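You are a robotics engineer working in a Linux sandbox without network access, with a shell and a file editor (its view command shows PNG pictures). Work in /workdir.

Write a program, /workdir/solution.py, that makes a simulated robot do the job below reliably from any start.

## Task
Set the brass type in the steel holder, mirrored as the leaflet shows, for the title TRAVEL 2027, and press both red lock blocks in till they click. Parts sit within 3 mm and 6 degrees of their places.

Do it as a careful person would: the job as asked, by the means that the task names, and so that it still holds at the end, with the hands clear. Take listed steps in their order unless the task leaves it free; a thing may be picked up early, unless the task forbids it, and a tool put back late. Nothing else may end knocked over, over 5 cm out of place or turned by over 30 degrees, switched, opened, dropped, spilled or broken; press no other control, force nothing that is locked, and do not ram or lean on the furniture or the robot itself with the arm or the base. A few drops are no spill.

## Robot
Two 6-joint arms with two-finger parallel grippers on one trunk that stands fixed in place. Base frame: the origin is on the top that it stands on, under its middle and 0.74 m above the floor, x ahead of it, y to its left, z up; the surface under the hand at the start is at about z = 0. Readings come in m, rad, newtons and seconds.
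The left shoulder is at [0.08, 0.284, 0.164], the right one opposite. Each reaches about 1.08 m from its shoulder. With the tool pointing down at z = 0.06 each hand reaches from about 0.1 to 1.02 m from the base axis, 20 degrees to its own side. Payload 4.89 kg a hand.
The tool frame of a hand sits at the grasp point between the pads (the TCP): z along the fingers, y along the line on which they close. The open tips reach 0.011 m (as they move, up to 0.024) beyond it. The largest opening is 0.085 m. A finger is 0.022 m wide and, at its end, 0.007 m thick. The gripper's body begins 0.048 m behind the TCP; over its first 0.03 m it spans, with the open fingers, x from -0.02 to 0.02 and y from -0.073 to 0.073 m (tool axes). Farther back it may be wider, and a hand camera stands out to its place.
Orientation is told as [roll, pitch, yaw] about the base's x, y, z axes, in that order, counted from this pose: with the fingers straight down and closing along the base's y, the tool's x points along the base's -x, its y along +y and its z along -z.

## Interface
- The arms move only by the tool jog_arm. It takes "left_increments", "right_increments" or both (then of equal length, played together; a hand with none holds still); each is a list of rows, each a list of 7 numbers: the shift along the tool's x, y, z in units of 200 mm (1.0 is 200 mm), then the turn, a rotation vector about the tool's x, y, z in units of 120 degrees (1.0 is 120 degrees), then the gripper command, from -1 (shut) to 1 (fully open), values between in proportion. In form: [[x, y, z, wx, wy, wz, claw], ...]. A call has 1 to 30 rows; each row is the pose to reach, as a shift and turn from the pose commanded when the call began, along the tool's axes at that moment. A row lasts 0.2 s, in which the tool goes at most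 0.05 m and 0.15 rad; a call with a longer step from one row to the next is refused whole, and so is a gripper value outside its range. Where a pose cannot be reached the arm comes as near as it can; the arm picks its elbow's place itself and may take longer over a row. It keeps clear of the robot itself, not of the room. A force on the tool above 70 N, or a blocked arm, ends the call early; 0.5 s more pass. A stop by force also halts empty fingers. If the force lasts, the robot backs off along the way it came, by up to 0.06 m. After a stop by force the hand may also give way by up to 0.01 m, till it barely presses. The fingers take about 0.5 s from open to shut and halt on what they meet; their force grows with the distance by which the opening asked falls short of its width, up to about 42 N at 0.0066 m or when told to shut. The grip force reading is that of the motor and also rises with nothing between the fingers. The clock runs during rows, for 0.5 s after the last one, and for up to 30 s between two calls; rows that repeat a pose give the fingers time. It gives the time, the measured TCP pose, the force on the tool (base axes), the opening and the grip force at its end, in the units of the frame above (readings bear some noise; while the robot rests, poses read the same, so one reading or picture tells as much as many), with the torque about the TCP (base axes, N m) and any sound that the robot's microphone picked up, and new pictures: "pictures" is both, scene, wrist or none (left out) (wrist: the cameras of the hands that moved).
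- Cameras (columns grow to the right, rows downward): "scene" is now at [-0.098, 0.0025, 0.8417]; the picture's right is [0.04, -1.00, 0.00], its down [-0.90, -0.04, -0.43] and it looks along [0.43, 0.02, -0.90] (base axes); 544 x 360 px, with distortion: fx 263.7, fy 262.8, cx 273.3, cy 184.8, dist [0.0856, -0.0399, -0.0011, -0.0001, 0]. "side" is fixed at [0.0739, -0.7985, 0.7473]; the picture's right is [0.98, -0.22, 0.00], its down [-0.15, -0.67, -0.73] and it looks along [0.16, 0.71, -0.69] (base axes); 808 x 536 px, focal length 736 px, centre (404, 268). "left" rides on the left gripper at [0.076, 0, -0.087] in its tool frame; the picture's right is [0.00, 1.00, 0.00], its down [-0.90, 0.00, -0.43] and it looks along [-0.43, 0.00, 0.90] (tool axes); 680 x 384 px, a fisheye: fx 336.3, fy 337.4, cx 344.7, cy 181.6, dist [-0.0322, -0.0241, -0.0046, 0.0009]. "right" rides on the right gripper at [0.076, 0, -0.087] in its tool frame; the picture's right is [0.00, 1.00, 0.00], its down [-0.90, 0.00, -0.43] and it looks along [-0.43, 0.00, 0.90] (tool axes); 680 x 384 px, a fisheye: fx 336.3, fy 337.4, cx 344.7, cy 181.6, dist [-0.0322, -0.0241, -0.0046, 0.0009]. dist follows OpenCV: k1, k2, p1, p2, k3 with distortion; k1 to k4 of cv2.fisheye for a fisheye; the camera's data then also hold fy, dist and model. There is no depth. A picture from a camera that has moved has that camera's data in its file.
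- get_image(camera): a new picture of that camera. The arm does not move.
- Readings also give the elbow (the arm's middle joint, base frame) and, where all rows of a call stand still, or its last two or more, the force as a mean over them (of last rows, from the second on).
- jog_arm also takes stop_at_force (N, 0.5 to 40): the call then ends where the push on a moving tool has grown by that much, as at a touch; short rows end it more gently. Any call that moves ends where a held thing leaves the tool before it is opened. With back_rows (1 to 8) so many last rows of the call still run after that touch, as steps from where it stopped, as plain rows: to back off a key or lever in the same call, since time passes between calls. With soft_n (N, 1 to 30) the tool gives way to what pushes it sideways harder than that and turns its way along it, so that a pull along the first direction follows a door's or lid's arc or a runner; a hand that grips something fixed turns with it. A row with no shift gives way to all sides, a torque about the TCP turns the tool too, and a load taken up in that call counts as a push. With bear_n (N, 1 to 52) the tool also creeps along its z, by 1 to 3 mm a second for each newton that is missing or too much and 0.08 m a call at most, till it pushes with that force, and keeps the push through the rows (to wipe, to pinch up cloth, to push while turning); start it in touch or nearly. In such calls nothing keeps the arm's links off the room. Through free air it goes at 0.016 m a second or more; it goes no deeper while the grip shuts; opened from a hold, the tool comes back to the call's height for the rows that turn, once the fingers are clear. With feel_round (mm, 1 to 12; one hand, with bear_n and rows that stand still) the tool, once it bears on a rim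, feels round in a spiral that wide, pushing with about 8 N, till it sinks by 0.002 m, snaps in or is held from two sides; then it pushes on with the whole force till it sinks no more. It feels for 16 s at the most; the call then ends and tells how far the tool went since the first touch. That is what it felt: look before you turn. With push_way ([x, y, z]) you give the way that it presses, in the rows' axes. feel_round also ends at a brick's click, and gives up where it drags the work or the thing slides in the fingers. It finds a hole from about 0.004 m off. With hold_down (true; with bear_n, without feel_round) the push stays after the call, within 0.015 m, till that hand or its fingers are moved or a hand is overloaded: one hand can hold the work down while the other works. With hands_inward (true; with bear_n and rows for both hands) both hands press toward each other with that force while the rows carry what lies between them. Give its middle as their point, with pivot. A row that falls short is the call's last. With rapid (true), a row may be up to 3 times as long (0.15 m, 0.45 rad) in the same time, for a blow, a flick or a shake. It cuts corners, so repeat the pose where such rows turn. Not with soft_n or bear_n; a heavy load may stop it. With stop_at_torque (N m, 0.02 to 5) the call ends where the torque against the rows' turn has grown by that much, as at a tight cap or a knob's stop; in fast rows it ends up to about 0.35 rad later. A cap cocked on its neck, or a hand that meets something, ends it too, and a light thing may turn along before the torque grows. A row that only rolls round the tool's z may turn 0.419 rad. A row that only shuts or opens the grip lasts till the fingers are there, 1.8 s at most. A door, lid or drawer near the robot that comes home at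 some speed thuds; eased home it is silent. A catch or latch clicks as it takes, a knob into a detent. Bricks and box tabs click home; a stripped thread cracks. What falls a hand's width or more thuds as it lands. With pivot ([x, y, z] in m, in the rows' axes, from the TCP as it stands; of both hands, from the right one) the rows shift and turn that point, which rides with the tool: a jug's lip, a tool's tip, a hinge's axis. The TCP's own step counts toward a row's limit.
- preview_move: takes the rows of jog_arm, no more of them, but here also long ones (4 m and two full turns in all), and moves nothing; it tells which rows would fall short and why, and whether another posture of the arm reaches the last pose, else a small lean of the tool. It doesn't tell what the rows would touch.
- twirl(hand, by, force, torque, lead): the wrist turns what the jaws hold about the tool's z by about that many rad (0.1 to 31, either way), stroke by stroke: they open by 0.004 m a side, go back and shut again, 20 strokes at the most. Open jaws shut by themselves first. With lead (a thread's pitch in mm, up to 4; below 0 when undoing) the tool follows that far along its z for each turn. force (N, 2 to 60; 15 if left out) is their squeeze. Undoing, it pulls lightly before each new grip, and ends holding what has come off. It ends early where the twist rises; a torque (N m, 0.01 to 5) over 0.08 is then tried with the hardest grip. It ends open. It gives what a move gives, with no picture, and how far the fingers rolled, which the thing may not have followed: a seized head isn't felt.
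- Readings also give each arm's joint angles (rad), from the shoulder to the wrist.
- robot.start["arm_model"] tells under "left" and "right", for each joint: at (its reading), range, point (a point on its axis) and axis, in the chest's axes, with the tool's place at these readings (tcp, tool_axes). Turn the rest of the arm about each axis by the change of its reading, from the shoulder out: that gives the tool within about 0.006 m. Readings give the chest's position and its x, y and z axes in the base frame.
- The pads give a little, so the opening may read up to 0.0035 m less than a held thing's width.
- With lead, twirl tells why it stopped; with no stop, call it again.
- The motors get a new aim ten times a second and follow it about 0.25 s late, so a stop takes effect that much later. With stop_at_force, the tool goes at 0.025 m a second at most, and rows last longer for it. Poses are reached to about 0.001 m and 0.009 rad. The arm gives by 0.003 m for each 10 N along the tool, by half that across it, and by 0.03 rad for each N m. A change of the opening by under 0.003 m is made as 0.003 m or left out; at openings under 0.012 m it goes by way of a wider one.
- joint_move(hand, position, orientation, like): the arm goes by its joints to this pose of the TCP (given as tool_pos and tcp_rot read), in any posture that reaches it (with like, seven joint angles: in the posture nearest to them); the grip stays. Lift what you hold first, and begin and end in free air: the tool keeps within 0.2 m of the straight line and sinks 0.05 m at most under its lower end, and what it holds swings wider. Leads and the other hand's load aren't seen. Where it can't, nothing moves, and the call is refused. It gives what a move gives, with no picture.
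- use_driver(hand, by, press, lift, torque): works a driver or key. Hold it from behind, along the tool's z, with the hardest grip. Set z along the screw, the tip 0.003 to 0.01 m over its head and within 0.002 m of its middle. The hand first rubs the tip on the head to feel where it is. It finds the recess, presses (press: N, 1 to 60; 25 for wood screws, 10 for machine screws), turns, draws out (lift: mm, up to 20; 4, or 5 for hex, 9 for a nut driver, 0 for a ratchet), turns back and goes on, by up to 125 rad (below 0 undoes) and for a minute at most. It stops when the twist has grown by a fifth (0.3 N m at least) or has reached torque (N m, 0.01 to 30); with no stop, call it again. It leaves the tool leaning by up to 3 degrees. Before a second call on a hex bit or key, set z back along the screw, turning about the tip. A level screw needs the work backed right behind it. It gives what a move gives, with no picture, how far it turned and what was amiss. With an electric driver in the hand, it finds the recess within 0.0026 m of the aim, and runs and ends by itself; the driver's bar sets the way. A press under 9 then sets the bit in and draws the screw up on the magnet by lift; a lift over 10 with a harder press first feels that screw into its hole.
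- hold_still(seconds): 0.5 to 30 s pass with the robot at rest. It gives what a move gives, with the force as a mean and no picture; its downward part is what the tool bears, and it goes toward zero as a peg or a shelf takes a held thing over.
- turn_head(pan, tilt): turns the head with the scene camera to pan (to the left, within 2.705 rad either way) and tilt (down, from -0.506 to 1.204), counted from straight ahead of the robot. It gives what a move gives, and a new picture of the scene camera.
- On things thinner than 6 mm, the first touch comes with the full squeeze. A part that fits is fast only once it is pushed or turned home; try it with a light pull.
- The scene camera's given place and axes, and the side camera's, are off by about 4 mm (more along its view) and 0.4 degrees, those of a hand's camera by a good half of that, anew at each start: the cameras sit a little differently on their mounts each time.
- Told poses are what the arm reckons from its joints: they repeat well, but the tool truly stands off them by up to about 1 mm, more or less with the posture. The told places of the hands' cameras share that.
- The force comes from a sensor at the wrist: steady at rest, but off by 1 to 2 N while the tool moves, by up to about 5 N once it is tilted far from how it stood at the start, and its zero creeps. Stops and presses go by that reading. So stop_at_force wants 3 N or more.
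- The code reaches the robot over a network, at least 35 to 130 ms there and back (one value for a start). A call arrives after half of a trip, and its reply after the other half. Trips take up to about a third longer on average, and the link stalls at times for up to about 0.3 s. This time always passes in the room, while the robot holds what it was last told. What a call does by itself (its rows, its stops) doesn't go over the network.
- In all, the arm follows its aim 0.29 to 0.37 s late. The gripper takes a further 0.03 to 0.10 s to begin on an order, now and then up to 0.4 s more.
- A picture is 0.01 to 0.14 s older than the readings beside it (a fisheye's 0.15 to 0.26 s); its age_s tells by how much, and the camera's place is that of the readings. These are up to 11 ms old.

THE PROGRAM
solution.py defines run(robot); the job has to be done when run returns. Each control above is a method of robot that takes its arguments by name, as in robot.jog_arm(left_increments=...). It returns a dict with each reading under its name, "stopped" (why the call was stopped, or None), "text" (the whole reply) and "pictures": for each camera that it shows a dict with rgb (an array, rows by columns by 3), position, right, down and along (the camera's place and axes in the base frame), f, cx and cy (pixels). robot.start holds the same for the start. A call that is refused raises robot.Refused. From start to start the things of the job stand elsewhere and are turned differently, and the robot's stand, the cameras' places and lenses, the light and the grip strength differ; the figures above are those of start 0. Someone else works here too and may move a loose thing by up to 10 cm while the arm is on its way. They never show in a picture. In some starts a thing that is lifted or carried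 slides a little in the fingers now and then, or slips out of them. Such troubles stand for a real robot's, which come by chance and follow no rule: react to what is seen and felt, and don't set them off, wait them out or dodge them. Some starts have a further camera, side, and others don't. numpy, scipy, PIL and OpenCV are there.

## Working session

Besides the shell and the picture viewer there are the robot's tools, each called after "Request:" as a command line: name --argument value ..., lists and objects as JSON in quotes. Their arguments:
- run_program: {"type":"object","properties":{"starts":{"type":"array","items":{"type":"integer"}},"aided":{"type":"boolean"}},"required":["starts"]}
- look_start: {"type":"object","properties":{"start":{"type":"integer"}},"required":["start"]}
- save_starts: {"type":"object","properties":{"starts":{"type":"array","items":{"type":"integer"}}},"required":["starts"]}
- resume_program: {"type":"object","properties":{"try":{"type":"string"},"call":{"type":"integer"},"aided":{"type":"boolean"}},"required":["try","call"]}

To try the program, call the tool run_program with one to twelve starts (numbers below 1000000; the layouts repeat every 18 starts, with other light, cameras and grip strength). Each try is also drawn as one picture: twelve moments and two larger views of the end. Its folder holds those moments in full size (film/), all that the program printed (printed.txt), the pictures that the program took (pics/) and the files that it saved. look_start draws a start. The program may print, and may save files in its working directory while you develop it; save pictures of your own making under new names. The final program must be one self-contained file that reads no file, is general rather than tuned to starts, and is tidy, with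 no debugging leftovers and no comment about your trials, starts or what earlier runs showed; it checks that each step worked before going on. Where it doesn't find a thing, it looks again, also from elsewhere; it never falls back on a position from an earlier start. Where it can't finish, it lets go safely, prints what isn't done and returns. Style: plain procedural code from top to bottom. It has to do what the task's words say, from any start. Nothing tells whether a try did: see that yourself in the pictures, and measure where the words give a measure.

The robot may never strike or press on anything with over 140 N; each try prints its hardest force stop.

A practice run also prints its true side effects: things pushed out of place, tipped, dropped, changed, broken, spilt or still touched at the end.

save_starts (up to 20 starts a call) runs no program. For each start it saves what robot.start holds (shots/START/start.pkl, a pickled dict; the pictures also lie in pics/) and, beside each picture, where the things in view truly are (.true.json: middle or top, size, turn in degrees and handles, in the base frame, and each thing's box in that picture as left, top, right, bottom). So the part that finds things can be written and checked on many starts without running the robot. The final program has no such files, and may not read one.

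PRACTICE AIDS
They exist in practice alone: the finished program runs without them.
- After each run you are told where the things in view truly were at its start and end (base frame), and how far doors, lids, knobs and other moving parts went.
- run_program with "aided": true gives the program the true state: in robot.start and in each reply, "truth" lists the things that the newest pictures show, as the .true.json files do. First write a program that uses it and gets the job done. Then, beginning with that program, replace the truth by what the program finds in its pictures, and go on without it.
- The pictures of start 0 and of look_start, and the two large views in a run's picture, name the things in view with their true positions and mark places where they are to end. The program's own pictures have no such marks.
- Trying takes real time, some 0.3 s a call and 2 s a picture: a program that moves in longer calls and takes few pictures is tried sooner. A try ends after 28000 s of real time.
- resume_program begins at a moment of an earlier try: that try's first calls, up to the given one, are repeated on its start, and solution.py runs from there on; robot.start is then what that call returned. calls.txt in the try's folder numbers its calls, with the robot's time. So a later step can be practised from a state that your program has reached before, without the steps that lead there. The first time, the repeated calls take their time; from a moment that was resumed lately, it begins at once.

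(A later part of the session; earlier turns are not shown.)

```bash
cd /workdir && wc -l src/*.py && cat src/a_head.py src/b_vision.py
```

```text
  122 src/a_head.py
  412 src/b_vision.py
  224 src/c_motion.py
  473 src/d_task.py
 1231 total
"""Set TRAVEL 2027 mirrored in the steel holder and press both red lock blocks home."""
from types import SimpleNamespace

import cv2
import numpy as np
from scipy.optimize import minimize
from scipy.spatial.transform import Rotation

MM = 0.001
DEG = np.pi / 180
UP = np.array([0.0, 0.0, 1.0])
SIDE = {"left": 1, "right": -1}

# The rows as the leaflet sets them, each from the plain end of its channel to the red mark.
# The holder's x runs along the channels away from the red marks, its y toward the handle.
ROWS = [(22 * MM, ["T", "R", "A", "V", "E", "L", "lock"]),
        (-22 * MM, ["diamond", "2", "0", "2", "7", "diamond", "lock"])]
RIM_Z, FLOOR_Z, CHANNEL_END = 28 * MM, 18 * MM, 66 * MM
RESTING_HEIGHTS = (0.0, 8 * MM, FLOOR_Z, RIM_Z)

# A part's x runs along the row, its y toward the head of the glyph, its z out of the face.
TYPE_SIZE = np.array([18, 25, 23]) * MM
LOCK_SIZE = np.array([22, 25, 26]) * MM
KNOB_WIDTH = 16 * MM

# Outlines of the mirrored glyphs as x, y pairs in tenths of a millimetre; a second list is a hole.
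GLYPHS = {
    "T": [[-75, 105, 75, 105, 75, 69, 19, 69, 19, -105, -19, -105, -19, 69, -75, 69]],
    "R": [[72, 105, -20, 105, -40, 98, -57, 84, -68, 57, -67, 22, -55, -3, -35, -20, -75, -105,
           -36, -105, -1, -26, 37, -26, 37, -105, 72, -105],
          [37, 70, -10, 70, -30, 60, -35, 35, -30, 18, -17, 9, 37, 9]],
    "A": [[-19, 105, 19, 105, 75, -105, 42, -105, 28, -52, -28, -52, -42, -105, -75, -105],
          [0, 64, 22, -18, -22, -18]],
    "V": [[-74, 105, -40, 105, 0, -60, 40, 105, 74, 105, 18, -105, -18, -105]],
    "E": [[-59, 105, 65, 105, 65, -105, -65, -105, -65, -70, 30, -70, 30, -16, -53, -16, -53, 19,
           30, 19, 30, 70, -59, 70]],
    "L": [[28, 105, 65, 105, 65, -105, -65, -105, -65, -68, 28, -68]],
    "2": [[-23, 104, -46, 95, -64, 78, -71, 62, -71, 28, -50, -2, 2, -46, 22, -69, -75, -69,
           -75, -105, 75, -105, 75, -74, 62, -54, 36, -26, -12, 14, -28, 36, -25, 59, -15, 69,
           13, 68, 30, 44, 70, 46, 62, 74, 44, 93, 16, 105]],
    "0": [[0, 105, -38, 96, -59, 75, -71, 43, -75, 0, -71, -43, -59, -75, -38, -96, 0, -105,
           38, -96, 59, -75, 71, -43, 75, 0, 71, 43, 59, 75, 38, 96],
          [0, 72, 20, 63, 29, 38, 29, -38, 20, -63, 0, -72, -20, -63, -29, -38, -29, 38, -20, 63]],
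    "7": [[-75, 105, 75, 105, 75, 68, -30, 68, 2, 20, 30, -36, 40, -74, 41, -105, -2, -105,
           -6, -64, -16, -30, -32, 4, -75, 70]],
    "diamond": [[0, 76, 75, 0, 0, -76, -75, 0]],
}
SAME_BOTH_WAYS = ("0", "diamond", "lock")

# The robot, its last readings and what the program has learnt so far; filled in by begin().
state = SimpleNamespace()


class Hitch(Exception):
    """A step did not go as planned."""


# ---------------------------------------------------------------- geometry

def wrap(angle):
    return (angle + np.pi) % (2 * np.pi) - np.pi


def about_z(angle):
    c, s = np.cos(angle), np.sin(angle)
    return np.array([[c, -s, 0], [s, c, 0], [0, 0, 1.0]])


def about(vector):
    return Rotation.from_rotvec(vector).as_matrix()


def heading(vector):
    return np.arctan2(vector[1], vector[0])


def apart(a, b):
    """Distance of two points seen from above."""
    return np.hypot(a[0] - b[0], a[1] - b[1])


def grid(width, height, step):
    """Points of a level rectangle around the origin, laid out like a picture."""
    x, y = (np.arange(round(s / step)) - (round(s / step) - 1) / 2 for s in (width, height))
    x, y = np.meshgrid(x * step, -y * step)
    return np.stack([x, y, 0 * x], -1)


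def settle(residuals, start, steps, rounds=8):
    """Least squares by Gauss-Newton, with difference steps large enough for sampled pictures."""
    x, steps = np.array(start, float), np.array(steps)
    for _ in range(rounds):
        slopes = np.array([residuals(x + d) - residuals(x - d) for d in np.diag(steps)]).T / 2
        move = np.linalg.lstsq(slopes, -residuals(x), rcond=None)[0]
        x += steps * move / max(1, abs(move).max() / 8)
        if abs(move).max() < 0.05:
            break
    return x


def new_part(kind, centre, axes, score=0.0):
    """A type, a lock block, or (kind "brass") a type whose glyph has not been read."""
    return SimpleNamespace(kind=kind, centre=np.array(centre, float), axes=axes, score=score, sure=True)


def size_of(part):
    return LOCK_SIZE if part.kind == "lock" else TYPE_SIZE


def half_height(part):
    return abs(part.axes[2]) @ size_of(part) / 2


def is_upright(part):
    return part.axes[2, 2] > 0.9


def nudged(part, change):
    """The part shifted by change[:3] and turned about the vertical by change[3]."""
    return new_part(part.kind, part.centre + change[:3], about_z(change[3]) @ part.axes, part.score)


# ---------------------------------------------------------------- hand cameras

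def make_view(picture, hand, opening):
    """A hand camera's picture, with the colour channels that the fits work on."""
    rgb = picture["rgb"].astype(np.float32)
    r, g, b = cv2.split(cv2.GaussianBlur(rgb, (0, 0), 0.6) + 6)
    light, brass = np.log(r + g + b), np.log(g / b)
    channels = {"light": light, "dark": -light, "glyph": np.sqrt(r + g),
                "red": np.clip((r - g) / (r + g), 0.2, 0.6) * 3, "paint": (r - g) / 100,
                "brass": np.clip(brass - np.percentile(brass[20:220, 120:560], 30), 0.1, 0.8)}
    return SimpleNamespace(picture=picture, hand=hand, opening=opening, channels=channels, eye=None)


def camera(view, mount=None):
    """Place and axes of the camera, corrected for how it really sits on its mount."""
    mount = state.mount[view.hand] if mount is None else mount
    if view.eye is None or view.eye[0] is not mount:
        axes = np.array([view.picture[name] for name in ("right", "down", "along")]).T
        view.eye = (mount, view.picture["position"] + axes @ mount[:3], axes @ about(mount[3:]))
    return view.eye[1:]


def fisheye_stretch(angle, k):
    t = angle * angle
    return 1 + t * (k[0] + t * (k[1] + t * (k[2] + t * k[3])))


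def project(view, points):
    eye, axes = camera(view)
    lens = view.picture
    seen = (points - eye) @ axes
    radius = np.hypot(seen[..., 0], seen[..., 1]) + 1e-12
    angle = np.minimum(np.arctan2(radius, seen[..., 2]), 1.3)
    scale = angle * fisheye_stretch(angle, lens["dist"]) / radius
    return seen[..., :2] * scale[..., None] * [lens["f"], lens["fy"]] + [lens["cx"], lens["cy"]]


def on_plane(view, pixels, z, mount=None):
    """Where the rays through these pixels meet the level plane at height z."""
    eye, axes = camera(view, mount)
    lens = view.picture
    bent = (pixels - np.array([lens["cx"], lens["cy"]])) / [lens["f"], lens["fy"]]
    angle = radius = np.linalg.norm(bent, axis=-1, keepdims=True) + 1e-12
    for _ in range(6):
        angle = radius / fisheye_stretch(angle, lens["dist"])
    rays = np.concatenate([bent / radius * np.sin(angle), np.cos(angle)], -1) @ axes.T
    return eye + rays * ((z - eye[2]) / rays[..., 2])[..., None]


def along_ray(view, point, z):
    """The point at height z that the camera sees in the same direction as this one."""
    eye = camera(view)[0]
    return eye + (point - eye) * (z - eye[2]) / (point[2] - eye[2])


def sample(view, channel, pixels):
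    rows = np.float32(pixels).reshape(-1, pixels.shape[-2], 2)
    values = cv2.remap(view.channels[channel], rows, None, cv2.INTER_LINEAR,
                       borderMode=cv2.BORDER_REPLICATE)
    return values.reshape(pixels.shape[:-1])


def in_sight(view, pixels):
    """Whether pixels lie in the lens's circle and are not hidden by the fingers."""
    across, down = pixels[..., 0] - view.picture["cx"], pixels[..., 1]
    between_fingers = (abs(across) < view.opening * 1150) & (down < 330)
    return (np.hypot(across, down - 182) < 320) & (down > 2) & ((down < 222) | between_fingers)


def blobs(view, channel, level, least):
    """Pixel lists of the patches in which a channel exceeds the level."""
    mask = np.uint8(view.channels[channel] > level)
    count, labels, stats, middles = cv2.connectedComponentsWithStats(
        cv2.morphologyEx(mask, cv2.MORPH_OPEN, np.ones((3, 3))))
    return [np.argwhere(labels == i)[:, ::-1].astype(float) for i in range(1, count)
            if stats[i, cv2.CC_STAT_AREA] >= least and in_sight(view, middles[i])]


def extents(points):
    """Width and length of the rectangle that has the same spread as these level points."""
    return np.sqrt(abs(np.linalg.eigvalsh(np.cov(points[:, :2].T))) * 12)


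def views_of(views, point, slant=50 * DEG):
    """The views that show a point from fairly above, the nearest first."""
    def shows(view):
        eye = camera(view)[0]
        around = point + grid(24 * MM, 24 * MM, 12 * MM)
        return (apart(eye, point) < np.tan(slant) * (eye[2] - point[2])
                and in_sight(view, project(view, around)).all())
    return sorted(filter(shows, views), key=lambda v: np.linalg.norm(camera(v)[0] - point))


# ---------------------------------------------------------------- the holder

OUTER_EDGE, CHANNEL_EDGE, MARK_EDGE = range(3)


def holder_edges():
    """Points on the edges of the holder's top, their outward normals and the sort of edge."""
    boxes = [(0, 0, 78, 47, 14, 8, OUTER_EDGE)]
    for y in (-22, 22):
        boxes += [(0, y, 66, 13, 12, 4, CHANNEL_EDGE), (-72.5, y, 3.5, 9, 4, 6, MARK_EDGE)]
    edges = []
    for x, y, half_x, half_y, along, across, sort in boxes:
        for sign in (-1, 1):
            edges += [(x + t, y + sign * half_y, 0, sign, sort)
                      for t in np.linspace(-1, 1, along) * max(half_x - 8, 1.4)]
            edges += [(x + sign * half_x, y + t, sign, 0, sort)
                      for t in np.linspace(-0.6, 0.6, across) * half_y]
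    edges = np.array(edges, float)
    sorts = edges[:, 4]
    heights = RIM_Z + (sorts == MARK_EDGE) * 0.3 * MM
    return np.c_[edges[:, :2] * MM, heights], np.c_[edges[:, 2:4], 0 * sorts], sorts


EDGE_POINTS, EDGE_NORMALS, EDGE_SORTS = holder_edges()


def on_holder(holder, points):
    """Base coordinates of points given in the frame of a holder at (x, y, yaw)."""
    return np.array(points) @ about_z(holder[2]).T + [holder[0], holder[1], 0]


def in_holder(holder, point):
    return (point - np.array([holder[0], holder[1], 0])) @ about_z(holder[2])


def hidden_by(view, pixels, parts):
    """Which of the pixels the given parts cover."""
    mask = np.zeros(view.picture["rgb"].shape[:2], np.uint8)
    for part in parts:
        corners = (np.indices((2, 2, 2)).reshape(3, -1).T - 0.5) * (size_of(part) + 3 * MM)
        outline = cv2.convexHull(np.int32(project(view, part.centre + corners @ part.axes.T)))
        cv2.fillConvexPoly(mask, outline, 1)
    column, row = np.int32(np.clip(pixels, 0, np.array(mask.shape[::-1]) - 1)).T
    return mask[row, column] > 0


def edge_matches(view, holder, reach, covers):
    """Search across each model edge: which should show, which were found, and at what pixel."""
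    points, normals = on_holder(holder, EDGE_POINTS), EDGE_NORMALS @ about_z(holder[2]).T
    offsets = np.arange(-reach, reach, 0.1 * MM)
    pixels = project(view, points[:, None] + normals[:, None] * offsets[:, None])
    sorts = EDGE_SORTS[:, None]
    profile = np.where(sorts == MARK_EDGE, -sample(view, "paint", pixels), sample(view, "light", pixels))
    slope = np.gradient(cv2.GaussianBlur(profile, (13, 1), 2), 0.1, axis=1)
    slope = np.where(sorts == OUTER_EDGE, abs(slope), slope)
    best = slope.argmax(1)
    wall_shows = ((camera(view)[0] - points) * normals).sum(1) < -12 * MM
    expected = (in_sight(view, pixels).all(1) & ((EDGE_SORTS != CHANNEL_EDGE) | wall_shows)
                & ~hidden_by(view, pixels[:, len(offsets) // 2], covers))
    found = expected & (slope.max(1) > 0.06) & (best > 1) & (best < len(offsets) - 2)
    return expected, found, pixels[np.arange(len(points)), best]


def fit_holder(views, holder, reaches, covers=(), calibrate=False):
    """Refine the holder's (x, y, yaw), and the camera's mount if asked; also give the count and
    the share of its edge points that fit."""
    hand, start = views[0].hand, np.array(holder)
    mount_play = np.array([3, 3, 4, 4, 4, 0.5]) * MM
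    for reach in np.array(reaches) * MM:
        matches = [edge_matches(view, holder, reach, covers) for view in views]

        def misses(x):
            points, normals = on_holder(x, EDGE_POINTS), EDGE_NORMALS @ about_z(x[2]).T
            mount = x[3:] if calibrate else None
            return np.concatenate([
                ((on_plane(view, pixels[found], points[found, 2], mount) - points[found])
                 * normals[found]).sum(1) for view, (_, found, pixels) in zip(views, matches)]) / MM

        x = np.r_[holder, state.mount[hand]] if calibrate else np.array(holder)
        for _ in range(4):
            weights = 1 / np.hypot(1, misses(x) / max(0.3, reach / MM / 4))
            x = settle(lambda y: np.r_[misses(y) * weights, (y[:3] - start) * [500, 500, 30],
                                       y[3:] / mount_play[:len(y) - 3]], x, [MM] * len(x), 1)
        holder = x[:3]
        if calibrate:
            state.mount[hand] = x[3:]
    count = (abs(misses(x)) < 0.5).sum()
    return SimpleNamespace(holder=holder, count=count,
                           share=count / max(sum(match[0].sum() for match in matches), 40))


def find_holder(views, covers=()):
    """The holder's (x, y, yaw) from its pair of red marks and its edges, or None."""
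    guesses = []
    for view in views:
        marks = []
        for pixels in blobs(view, "red", 1.05, 25):
            points = on_plane(view, pixels, RIM_Z)
            short, long = extents(points)
            if 4 * MM < short < 10.5 * MM and 14 * MM < long < 22 * MM:
                marks.append(points.mean(0))
        for a, b in [(a, b) for a in marks for b in marks if abs(apart(a, b) - 44 * MM) < 4 * MM]:
            yaw = heading(a - b) - 90 * DEG
            middle = (a + b) / 2 + 72.5 * MM * about_z(yaw)[:, 0]
            guesses.append(fit_holder([view], [middle[0], middle[1], yaw], [4, 2, 1.2], covers))
    guesses = [guess for guess in guesses if guess.share > 0.45]
    return max(guesses, key=lambda guess: guess.count).holder if guesses else None


# ---------------------------------------------------------------- reading glyphs

def glyph_picture(kind, width, height, step):
    """The glyph, bright on dark, in a picture of that size and pixel pitch."""
    fine = np.zeros((round(height / MM * 10), round(width / MM * 10)), np.float32)
    middle = np.array(fine.shape[::-1]) // 2
    cv2.fillPoly(fine, [np.int32(np.reshape(line, (-1, 2)) * [1, -1] + middle) for line in GLYPHS[kind]], 1)
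    return cv2.resize(cv2.GaussianBlur(fine, (0, 0), 4), grid(width, height, step).shape[1::-1],
                      interpolation=cv2.INTER_AREA)


def standardised(values):
    values = values - values.mean()
    return values / (np.linalg.norm(values) + 1e-6)


FACE_POINTS = grid(16.2 * MM, 22.8 * MM, 0.6 * MM).reshape(-1, 3) + UP * TYPE_SIZE[2] / 2
FINE_GLYPHS = {kind: glyph_picture(kind, 16.2 * MM, 22.8 * MM, 0.6 * MM).ravel() for kind in GLYPHS}
COARSE_GLYPHS = {kind: glyph_picture(kind, 16 * MM, 23 * MM, MM) for kind in GLYPHS}


def glyph_comparison(view, part):
    """A function that gives how a type placed near this one differs from what the view shows.

    The glyph stands proud of the black face, so points that see past the face are left out."""
    sight = (part.centre + part.axes[:, 2] * TYPE_SIZE[2] / 2 - camera(view)[0]) @ part.axes
    on_face = FACE_POINTS[:, :2] + sight[:2] / max(-sight[2], 0.04) * 1.6 * MM
    keep = (abs(on_face) < TYPE_SIZE[:2] / 2 - 0.9 * MM).all(1)
    points, wanted = FACE_POINTS[keep], standardised(FINE_GLYPHS[part.kind][keep])
    return lambda placed: wanted - standardised(
        sample(view, "glyph", project(view, placed.centre + points @ placed.axes.T)))


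def fit_glyph(views, part, stiffness=5):
    """Refine an upright type's place; its score is the correlation in the two best views."""
    comparisons = [glyph_comparison(view, part) for view in views]

    def residuals(change):
        moved = nudged(part, change)
        return np.concatenate([differs(moved) for differs in comparisons] + [change[2:3] * stiffness])
    part = nudged(part, settle(residuals, np.zeros(4), [0.25 * MM, 0.25 * MM, 0.5 * MM, DEG]))
    part.score = np.mean(sorted(1 - np.sum(differs(part) ** 2) / 2 for differs in comparisons)[-2:])
    return part


def glyph_guesses(view, middle, width):
    """Rough matches of all glyphs in a square around the middle, the best first."""
    guesses = []
    square = grid(width, width, MM)
    for yaw in np.arange(0, 180, 10) * DEG:
        points = middle + square @ about_z(yaw).T
        flat = sample(view, "glyph", project(view, points))
        lively = cv2.blur(flat * flat, (16, 23)) > 1.015 * cv2.blur(flat, (16, 23)) ** 2
        for kind, template in COARSE_GLYPHS.items():
            for turn in (0,) if kind in SAME_BOTH_WAYS else (0, 2):
                match = cv2.matchTemplate(flat, np.rot90(template, turn).copy(), cv2.TM_CCOEFF_NORMED)
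                peaks = (match > 0.62) & (match == cv2.dilate(match, np.ones((9, 9)))) & lively[11:-11, 8:-7]
                for row, column in np.argwhere(peaks):
                    face = points[row + 11, column + 7:column + 9].mean(0)
                    guesses.append(new_part(kind, face - UP * TYPE_SIZE[2] / 2,
                                            about_z(yaw + turn * 90 * DEG), match[row, column]))
    return sorted(guesses, key=lambda guess: -guess.score)


def read_types(views, middle=None, width=0.3):
    """All upright types that the views show, or those around a given point."""
    found = []
    lift = UP * TYPE_SIZE[2] / 2
    for view in views:
        eye = camera(view)[0]
        around = [eye[0], eye[1], 27 * MM] if middle is None else middle
        tried = []
        for guess in glyph_guesses(view, around, width):
            face = guess.centre + lift
            known = [along_ray(view, part.centre + lift, face[2]) for part in found if part.score > 0.9]
            if (not views_of([view], face, 43 * DEG) or any(apart(face, point) < 9 * MM for point in known)
                    or sum(apart(face, point) < 9 * MM for point in tried) >= 4):
                continue
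            tried.append(face)
            guess = fit_glyph([view], guess)
            if guess.score < 0.78:
                continue
            others = [other for other in views_of(views, face) if other is not view][:2]
            starts = [along_ray(view, guess.centre + lift, z + TYPE_SIZE[2]) - lift for z in RESTING_HEIGHTS]
            fits = [fit_glyph([view] + others, new_part(guess.kind, start, guess.axes)) for start in starts]
            found += [fit for fit in fits if -5 * MM < fit.centre[2] - lift[2] < 35 * MM and (
                fit.score > 0.92 or fit.score > 0.8 and outline_score([view] + others, fit, 3) > 0.2)]
    return best_of(found)


def best_of(parts):
    """Of parts that claim the same place, keep the one with the best score."""
    kept = []
    for part in sorted(parts, key=lambda p: -p.score):
        if all(apart(part.centre, other.centre) > 14 * MM for other in kept):
            kept.append(part)
    return kept


# ---------------------------------------------------------------- outlines of blocks

def prism(corners, bottom, top, channel, top_coloured=True):
    """Points on a prism's edges, with the two faces that meet there, for outline_score."""
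    corners = np.array(corners, float)
    ahead = np.roll(corners, -1, 0) - corners
    walls = np.c_[ahead[:, 1], -ahead[:, 0], 0 * ahead[:, 0]]
    cap = UP if top_coloured else 0 * UP
    samples = []
    for i, corner in enumerate(corners):
        low, high, run = np.r_[corner, bottom], np.r_[corner, top], np.r_[ahead[i], 0]
        for start, edge, left, right in [(low, run, walls[i], -UP), (high, run, cap, walls[i]),
                                         (low, high - low, walls[i - 1], walls[i])]:
            count = max(1, round(np.linalg.norm(edge) / 3))
            samples += [((start + edge * (k + 0.5) / count) * MM, edge / count * MM, left, right)
                        for k in range(count)]
    return channel, np.array(samples)


def rectangle(half_x, half_y):
    return [(half_x, -half_y), (half_x, half_y), (-half_x, half_y), (-half_x, -half_y)]


KNOB_CIRCLE = [8 * about_z(angle)[:2, 0] for angle in np.arange(0, 360, 22.5) * DEG]
SHAPES = {"brass": [prism(rectangle(9, 12.5), -11.5, 10, "brass", top_coloured=False)],
          "lock": [prism(KNOB_CIRCLE, -1, 13, "red"), prism(rectangle(11, 12.5), -13, -1, "dark")]}
RESTING_WAYS = [np.eye(3), about([0, 90 * DEG, 0]), about([90 * DEG, 0, 0]), about([180 * DEG, 0, 0])]


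def outline_score(views, part, blur):
    """How well the part's coloured outlines show in the views: 1 if all of them do."""
    offsets = np.array([0.4, 1.0])[:, None, None] * blur
    scores = []
    for channel, samples in SHAPES["lock" if part.kind == "lock" else "brass"]:
        offset, edge, left, right = (samples @ part.axes.T).transpose(1, 0, 2)
        points = part.centre + offset
        support, length = 0.0, 1e-9
        for view in views:
            sight = camera(view)[0] - points
            side = 1.0 * ((sight * left).sum(1) > 0) - ((sight * right).sum(1) > 0)
            rim = side != 0
            if not rim.any():
                continue
            pixels, ahead = project(view, np.array([points[rim], points[rim] + edge[rim]]))
            step = np.linalg.norm(ahead - pixels, axis=1) + 1e-9
            inward = (ahead - pixels)[:, ::-1] * [1, -1] * (side[rim] / step)[:, None]
            inner, outer = pixels + offsets * inward, pixels - offsets * inward
            contrast = (sample(view, channel, inner) - sample(view, channel, outer)).mean(0)
            weight = step * in_sight(view, pixels)
            if channel == "dark":
                weight *= sample(view, "red", pixels) < 1.2
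            support += weight @ np.tanh(contrast / 0.4)
            length += weight.sum()
        scores.append(support / max(length, 40))
    return np.mean(scores)


def fit_outline(views, part, blurs=(4, 1.5), stiffness=20):
    """Refine a part's place and turn about the vertical by its outlines."""
    for blur in blurs:
        simplex = np.vstack([np.zeros(4), np.diag([0.4 * MM, 0.4 * MM, 0.6 * MM, 2 * DEG]) * blur])
        best = minimize(lambda x: (x[2] * stiffness) ** 2 - outline_score(views, nudged(part, x), blur),
                        simplex[0], method="Nelder-Mead", options={"initial_simplex": simplex, "xatol": 1e-3,
                                                       "fatol": 2e-3, "maxfev": 150})
        part = nudged(part, best.x)
    part.score = outline_score(views, part, blurs[-1])
    return part


def fit_resting(views, kind, centre):
    """Fits of a part near this centre for each way it can rest, the best first."""
    fits = []
    for way in RESTING_WAYS:
        turns = np.arange(0, 180 if abs(way[2, 2]) > 0.5 else 360, 15) * DEG
        guesses = [new_part(kind, centre, about_z(turn) @ way) for turn in turns]
        best = fit_outline(views, max(guesses, key=lambda g: outline_score(views, g, 6)), (6, 3))
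        quarters = [0, 1] if abs(way[2, 2]) > 0.5 else [0, 1, 2, 3]
        fits += [fit_outline(views, nudged(best, [0, 0, 0, k * 90 * DEG]), (3, 1.5)) for k in quarters]
    return sorted(fits, key=lambda fit: -fit.score)


def find_blocks(views, known, middle=None, reach=0.05):
    """Lock blocks and unread types in the views, besides the known parts."""
    found = []
    for kind, channel, level in (("lock", "red", 1.3), ("brass", "brass", 0.5)):
        patches = [(view, pixels[~hidden_by(view, pixels, known)])
                   for view in views for pixels in blobs(view, channel, level, 100)]
        tried = []
        for view, pixels in sorted(patches, key=lambda patch: -len(patch[1])):
            if len(pixels) < 100 or hidden_by(view, pixels, found).mean() > 0.5:
                continue
            points = on_plane(view, pixels, 18 * MM)
            point, (short, long) = points.mean(0), extents(points)
            if (not views_of([view], point) or short < 10 * MM or long > 55 * MM
                    or any(apart(point, other) < 10 * MM for other in tried)
                    or middle is not None and apart(point, middle) > reach):
                continue
            tried.append(point)
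            near = [view] + [other for other in views_of(views, point) if other is not view][:2]
            drop = UP * 6 * MM * (kind == "lock")
            guesses = [new_part(kind, along_ray(view, point, z + 11 * MM + drop[2]) - drop,
                                about_z(turn) @ RESTING_WAYS[kind == "brass"])
                       for z in RESTING_HEIGHTS for turn in np.arange(0, 180, 22.5) * DEG]
            rough = fit_outline(near, max(guesses, key=lambda g: outline_score(near, g, 7)), (7, 4))
            if rough.score > 0.3:
                fit = fit_resting(near, kind, rough.centre)[0]
                if fit.score > 0.45 and -6 * MM < fit.centre[2] - half_height(fit) < 35 * MM:
                    found.append(fit)
    return best_of(found)
```

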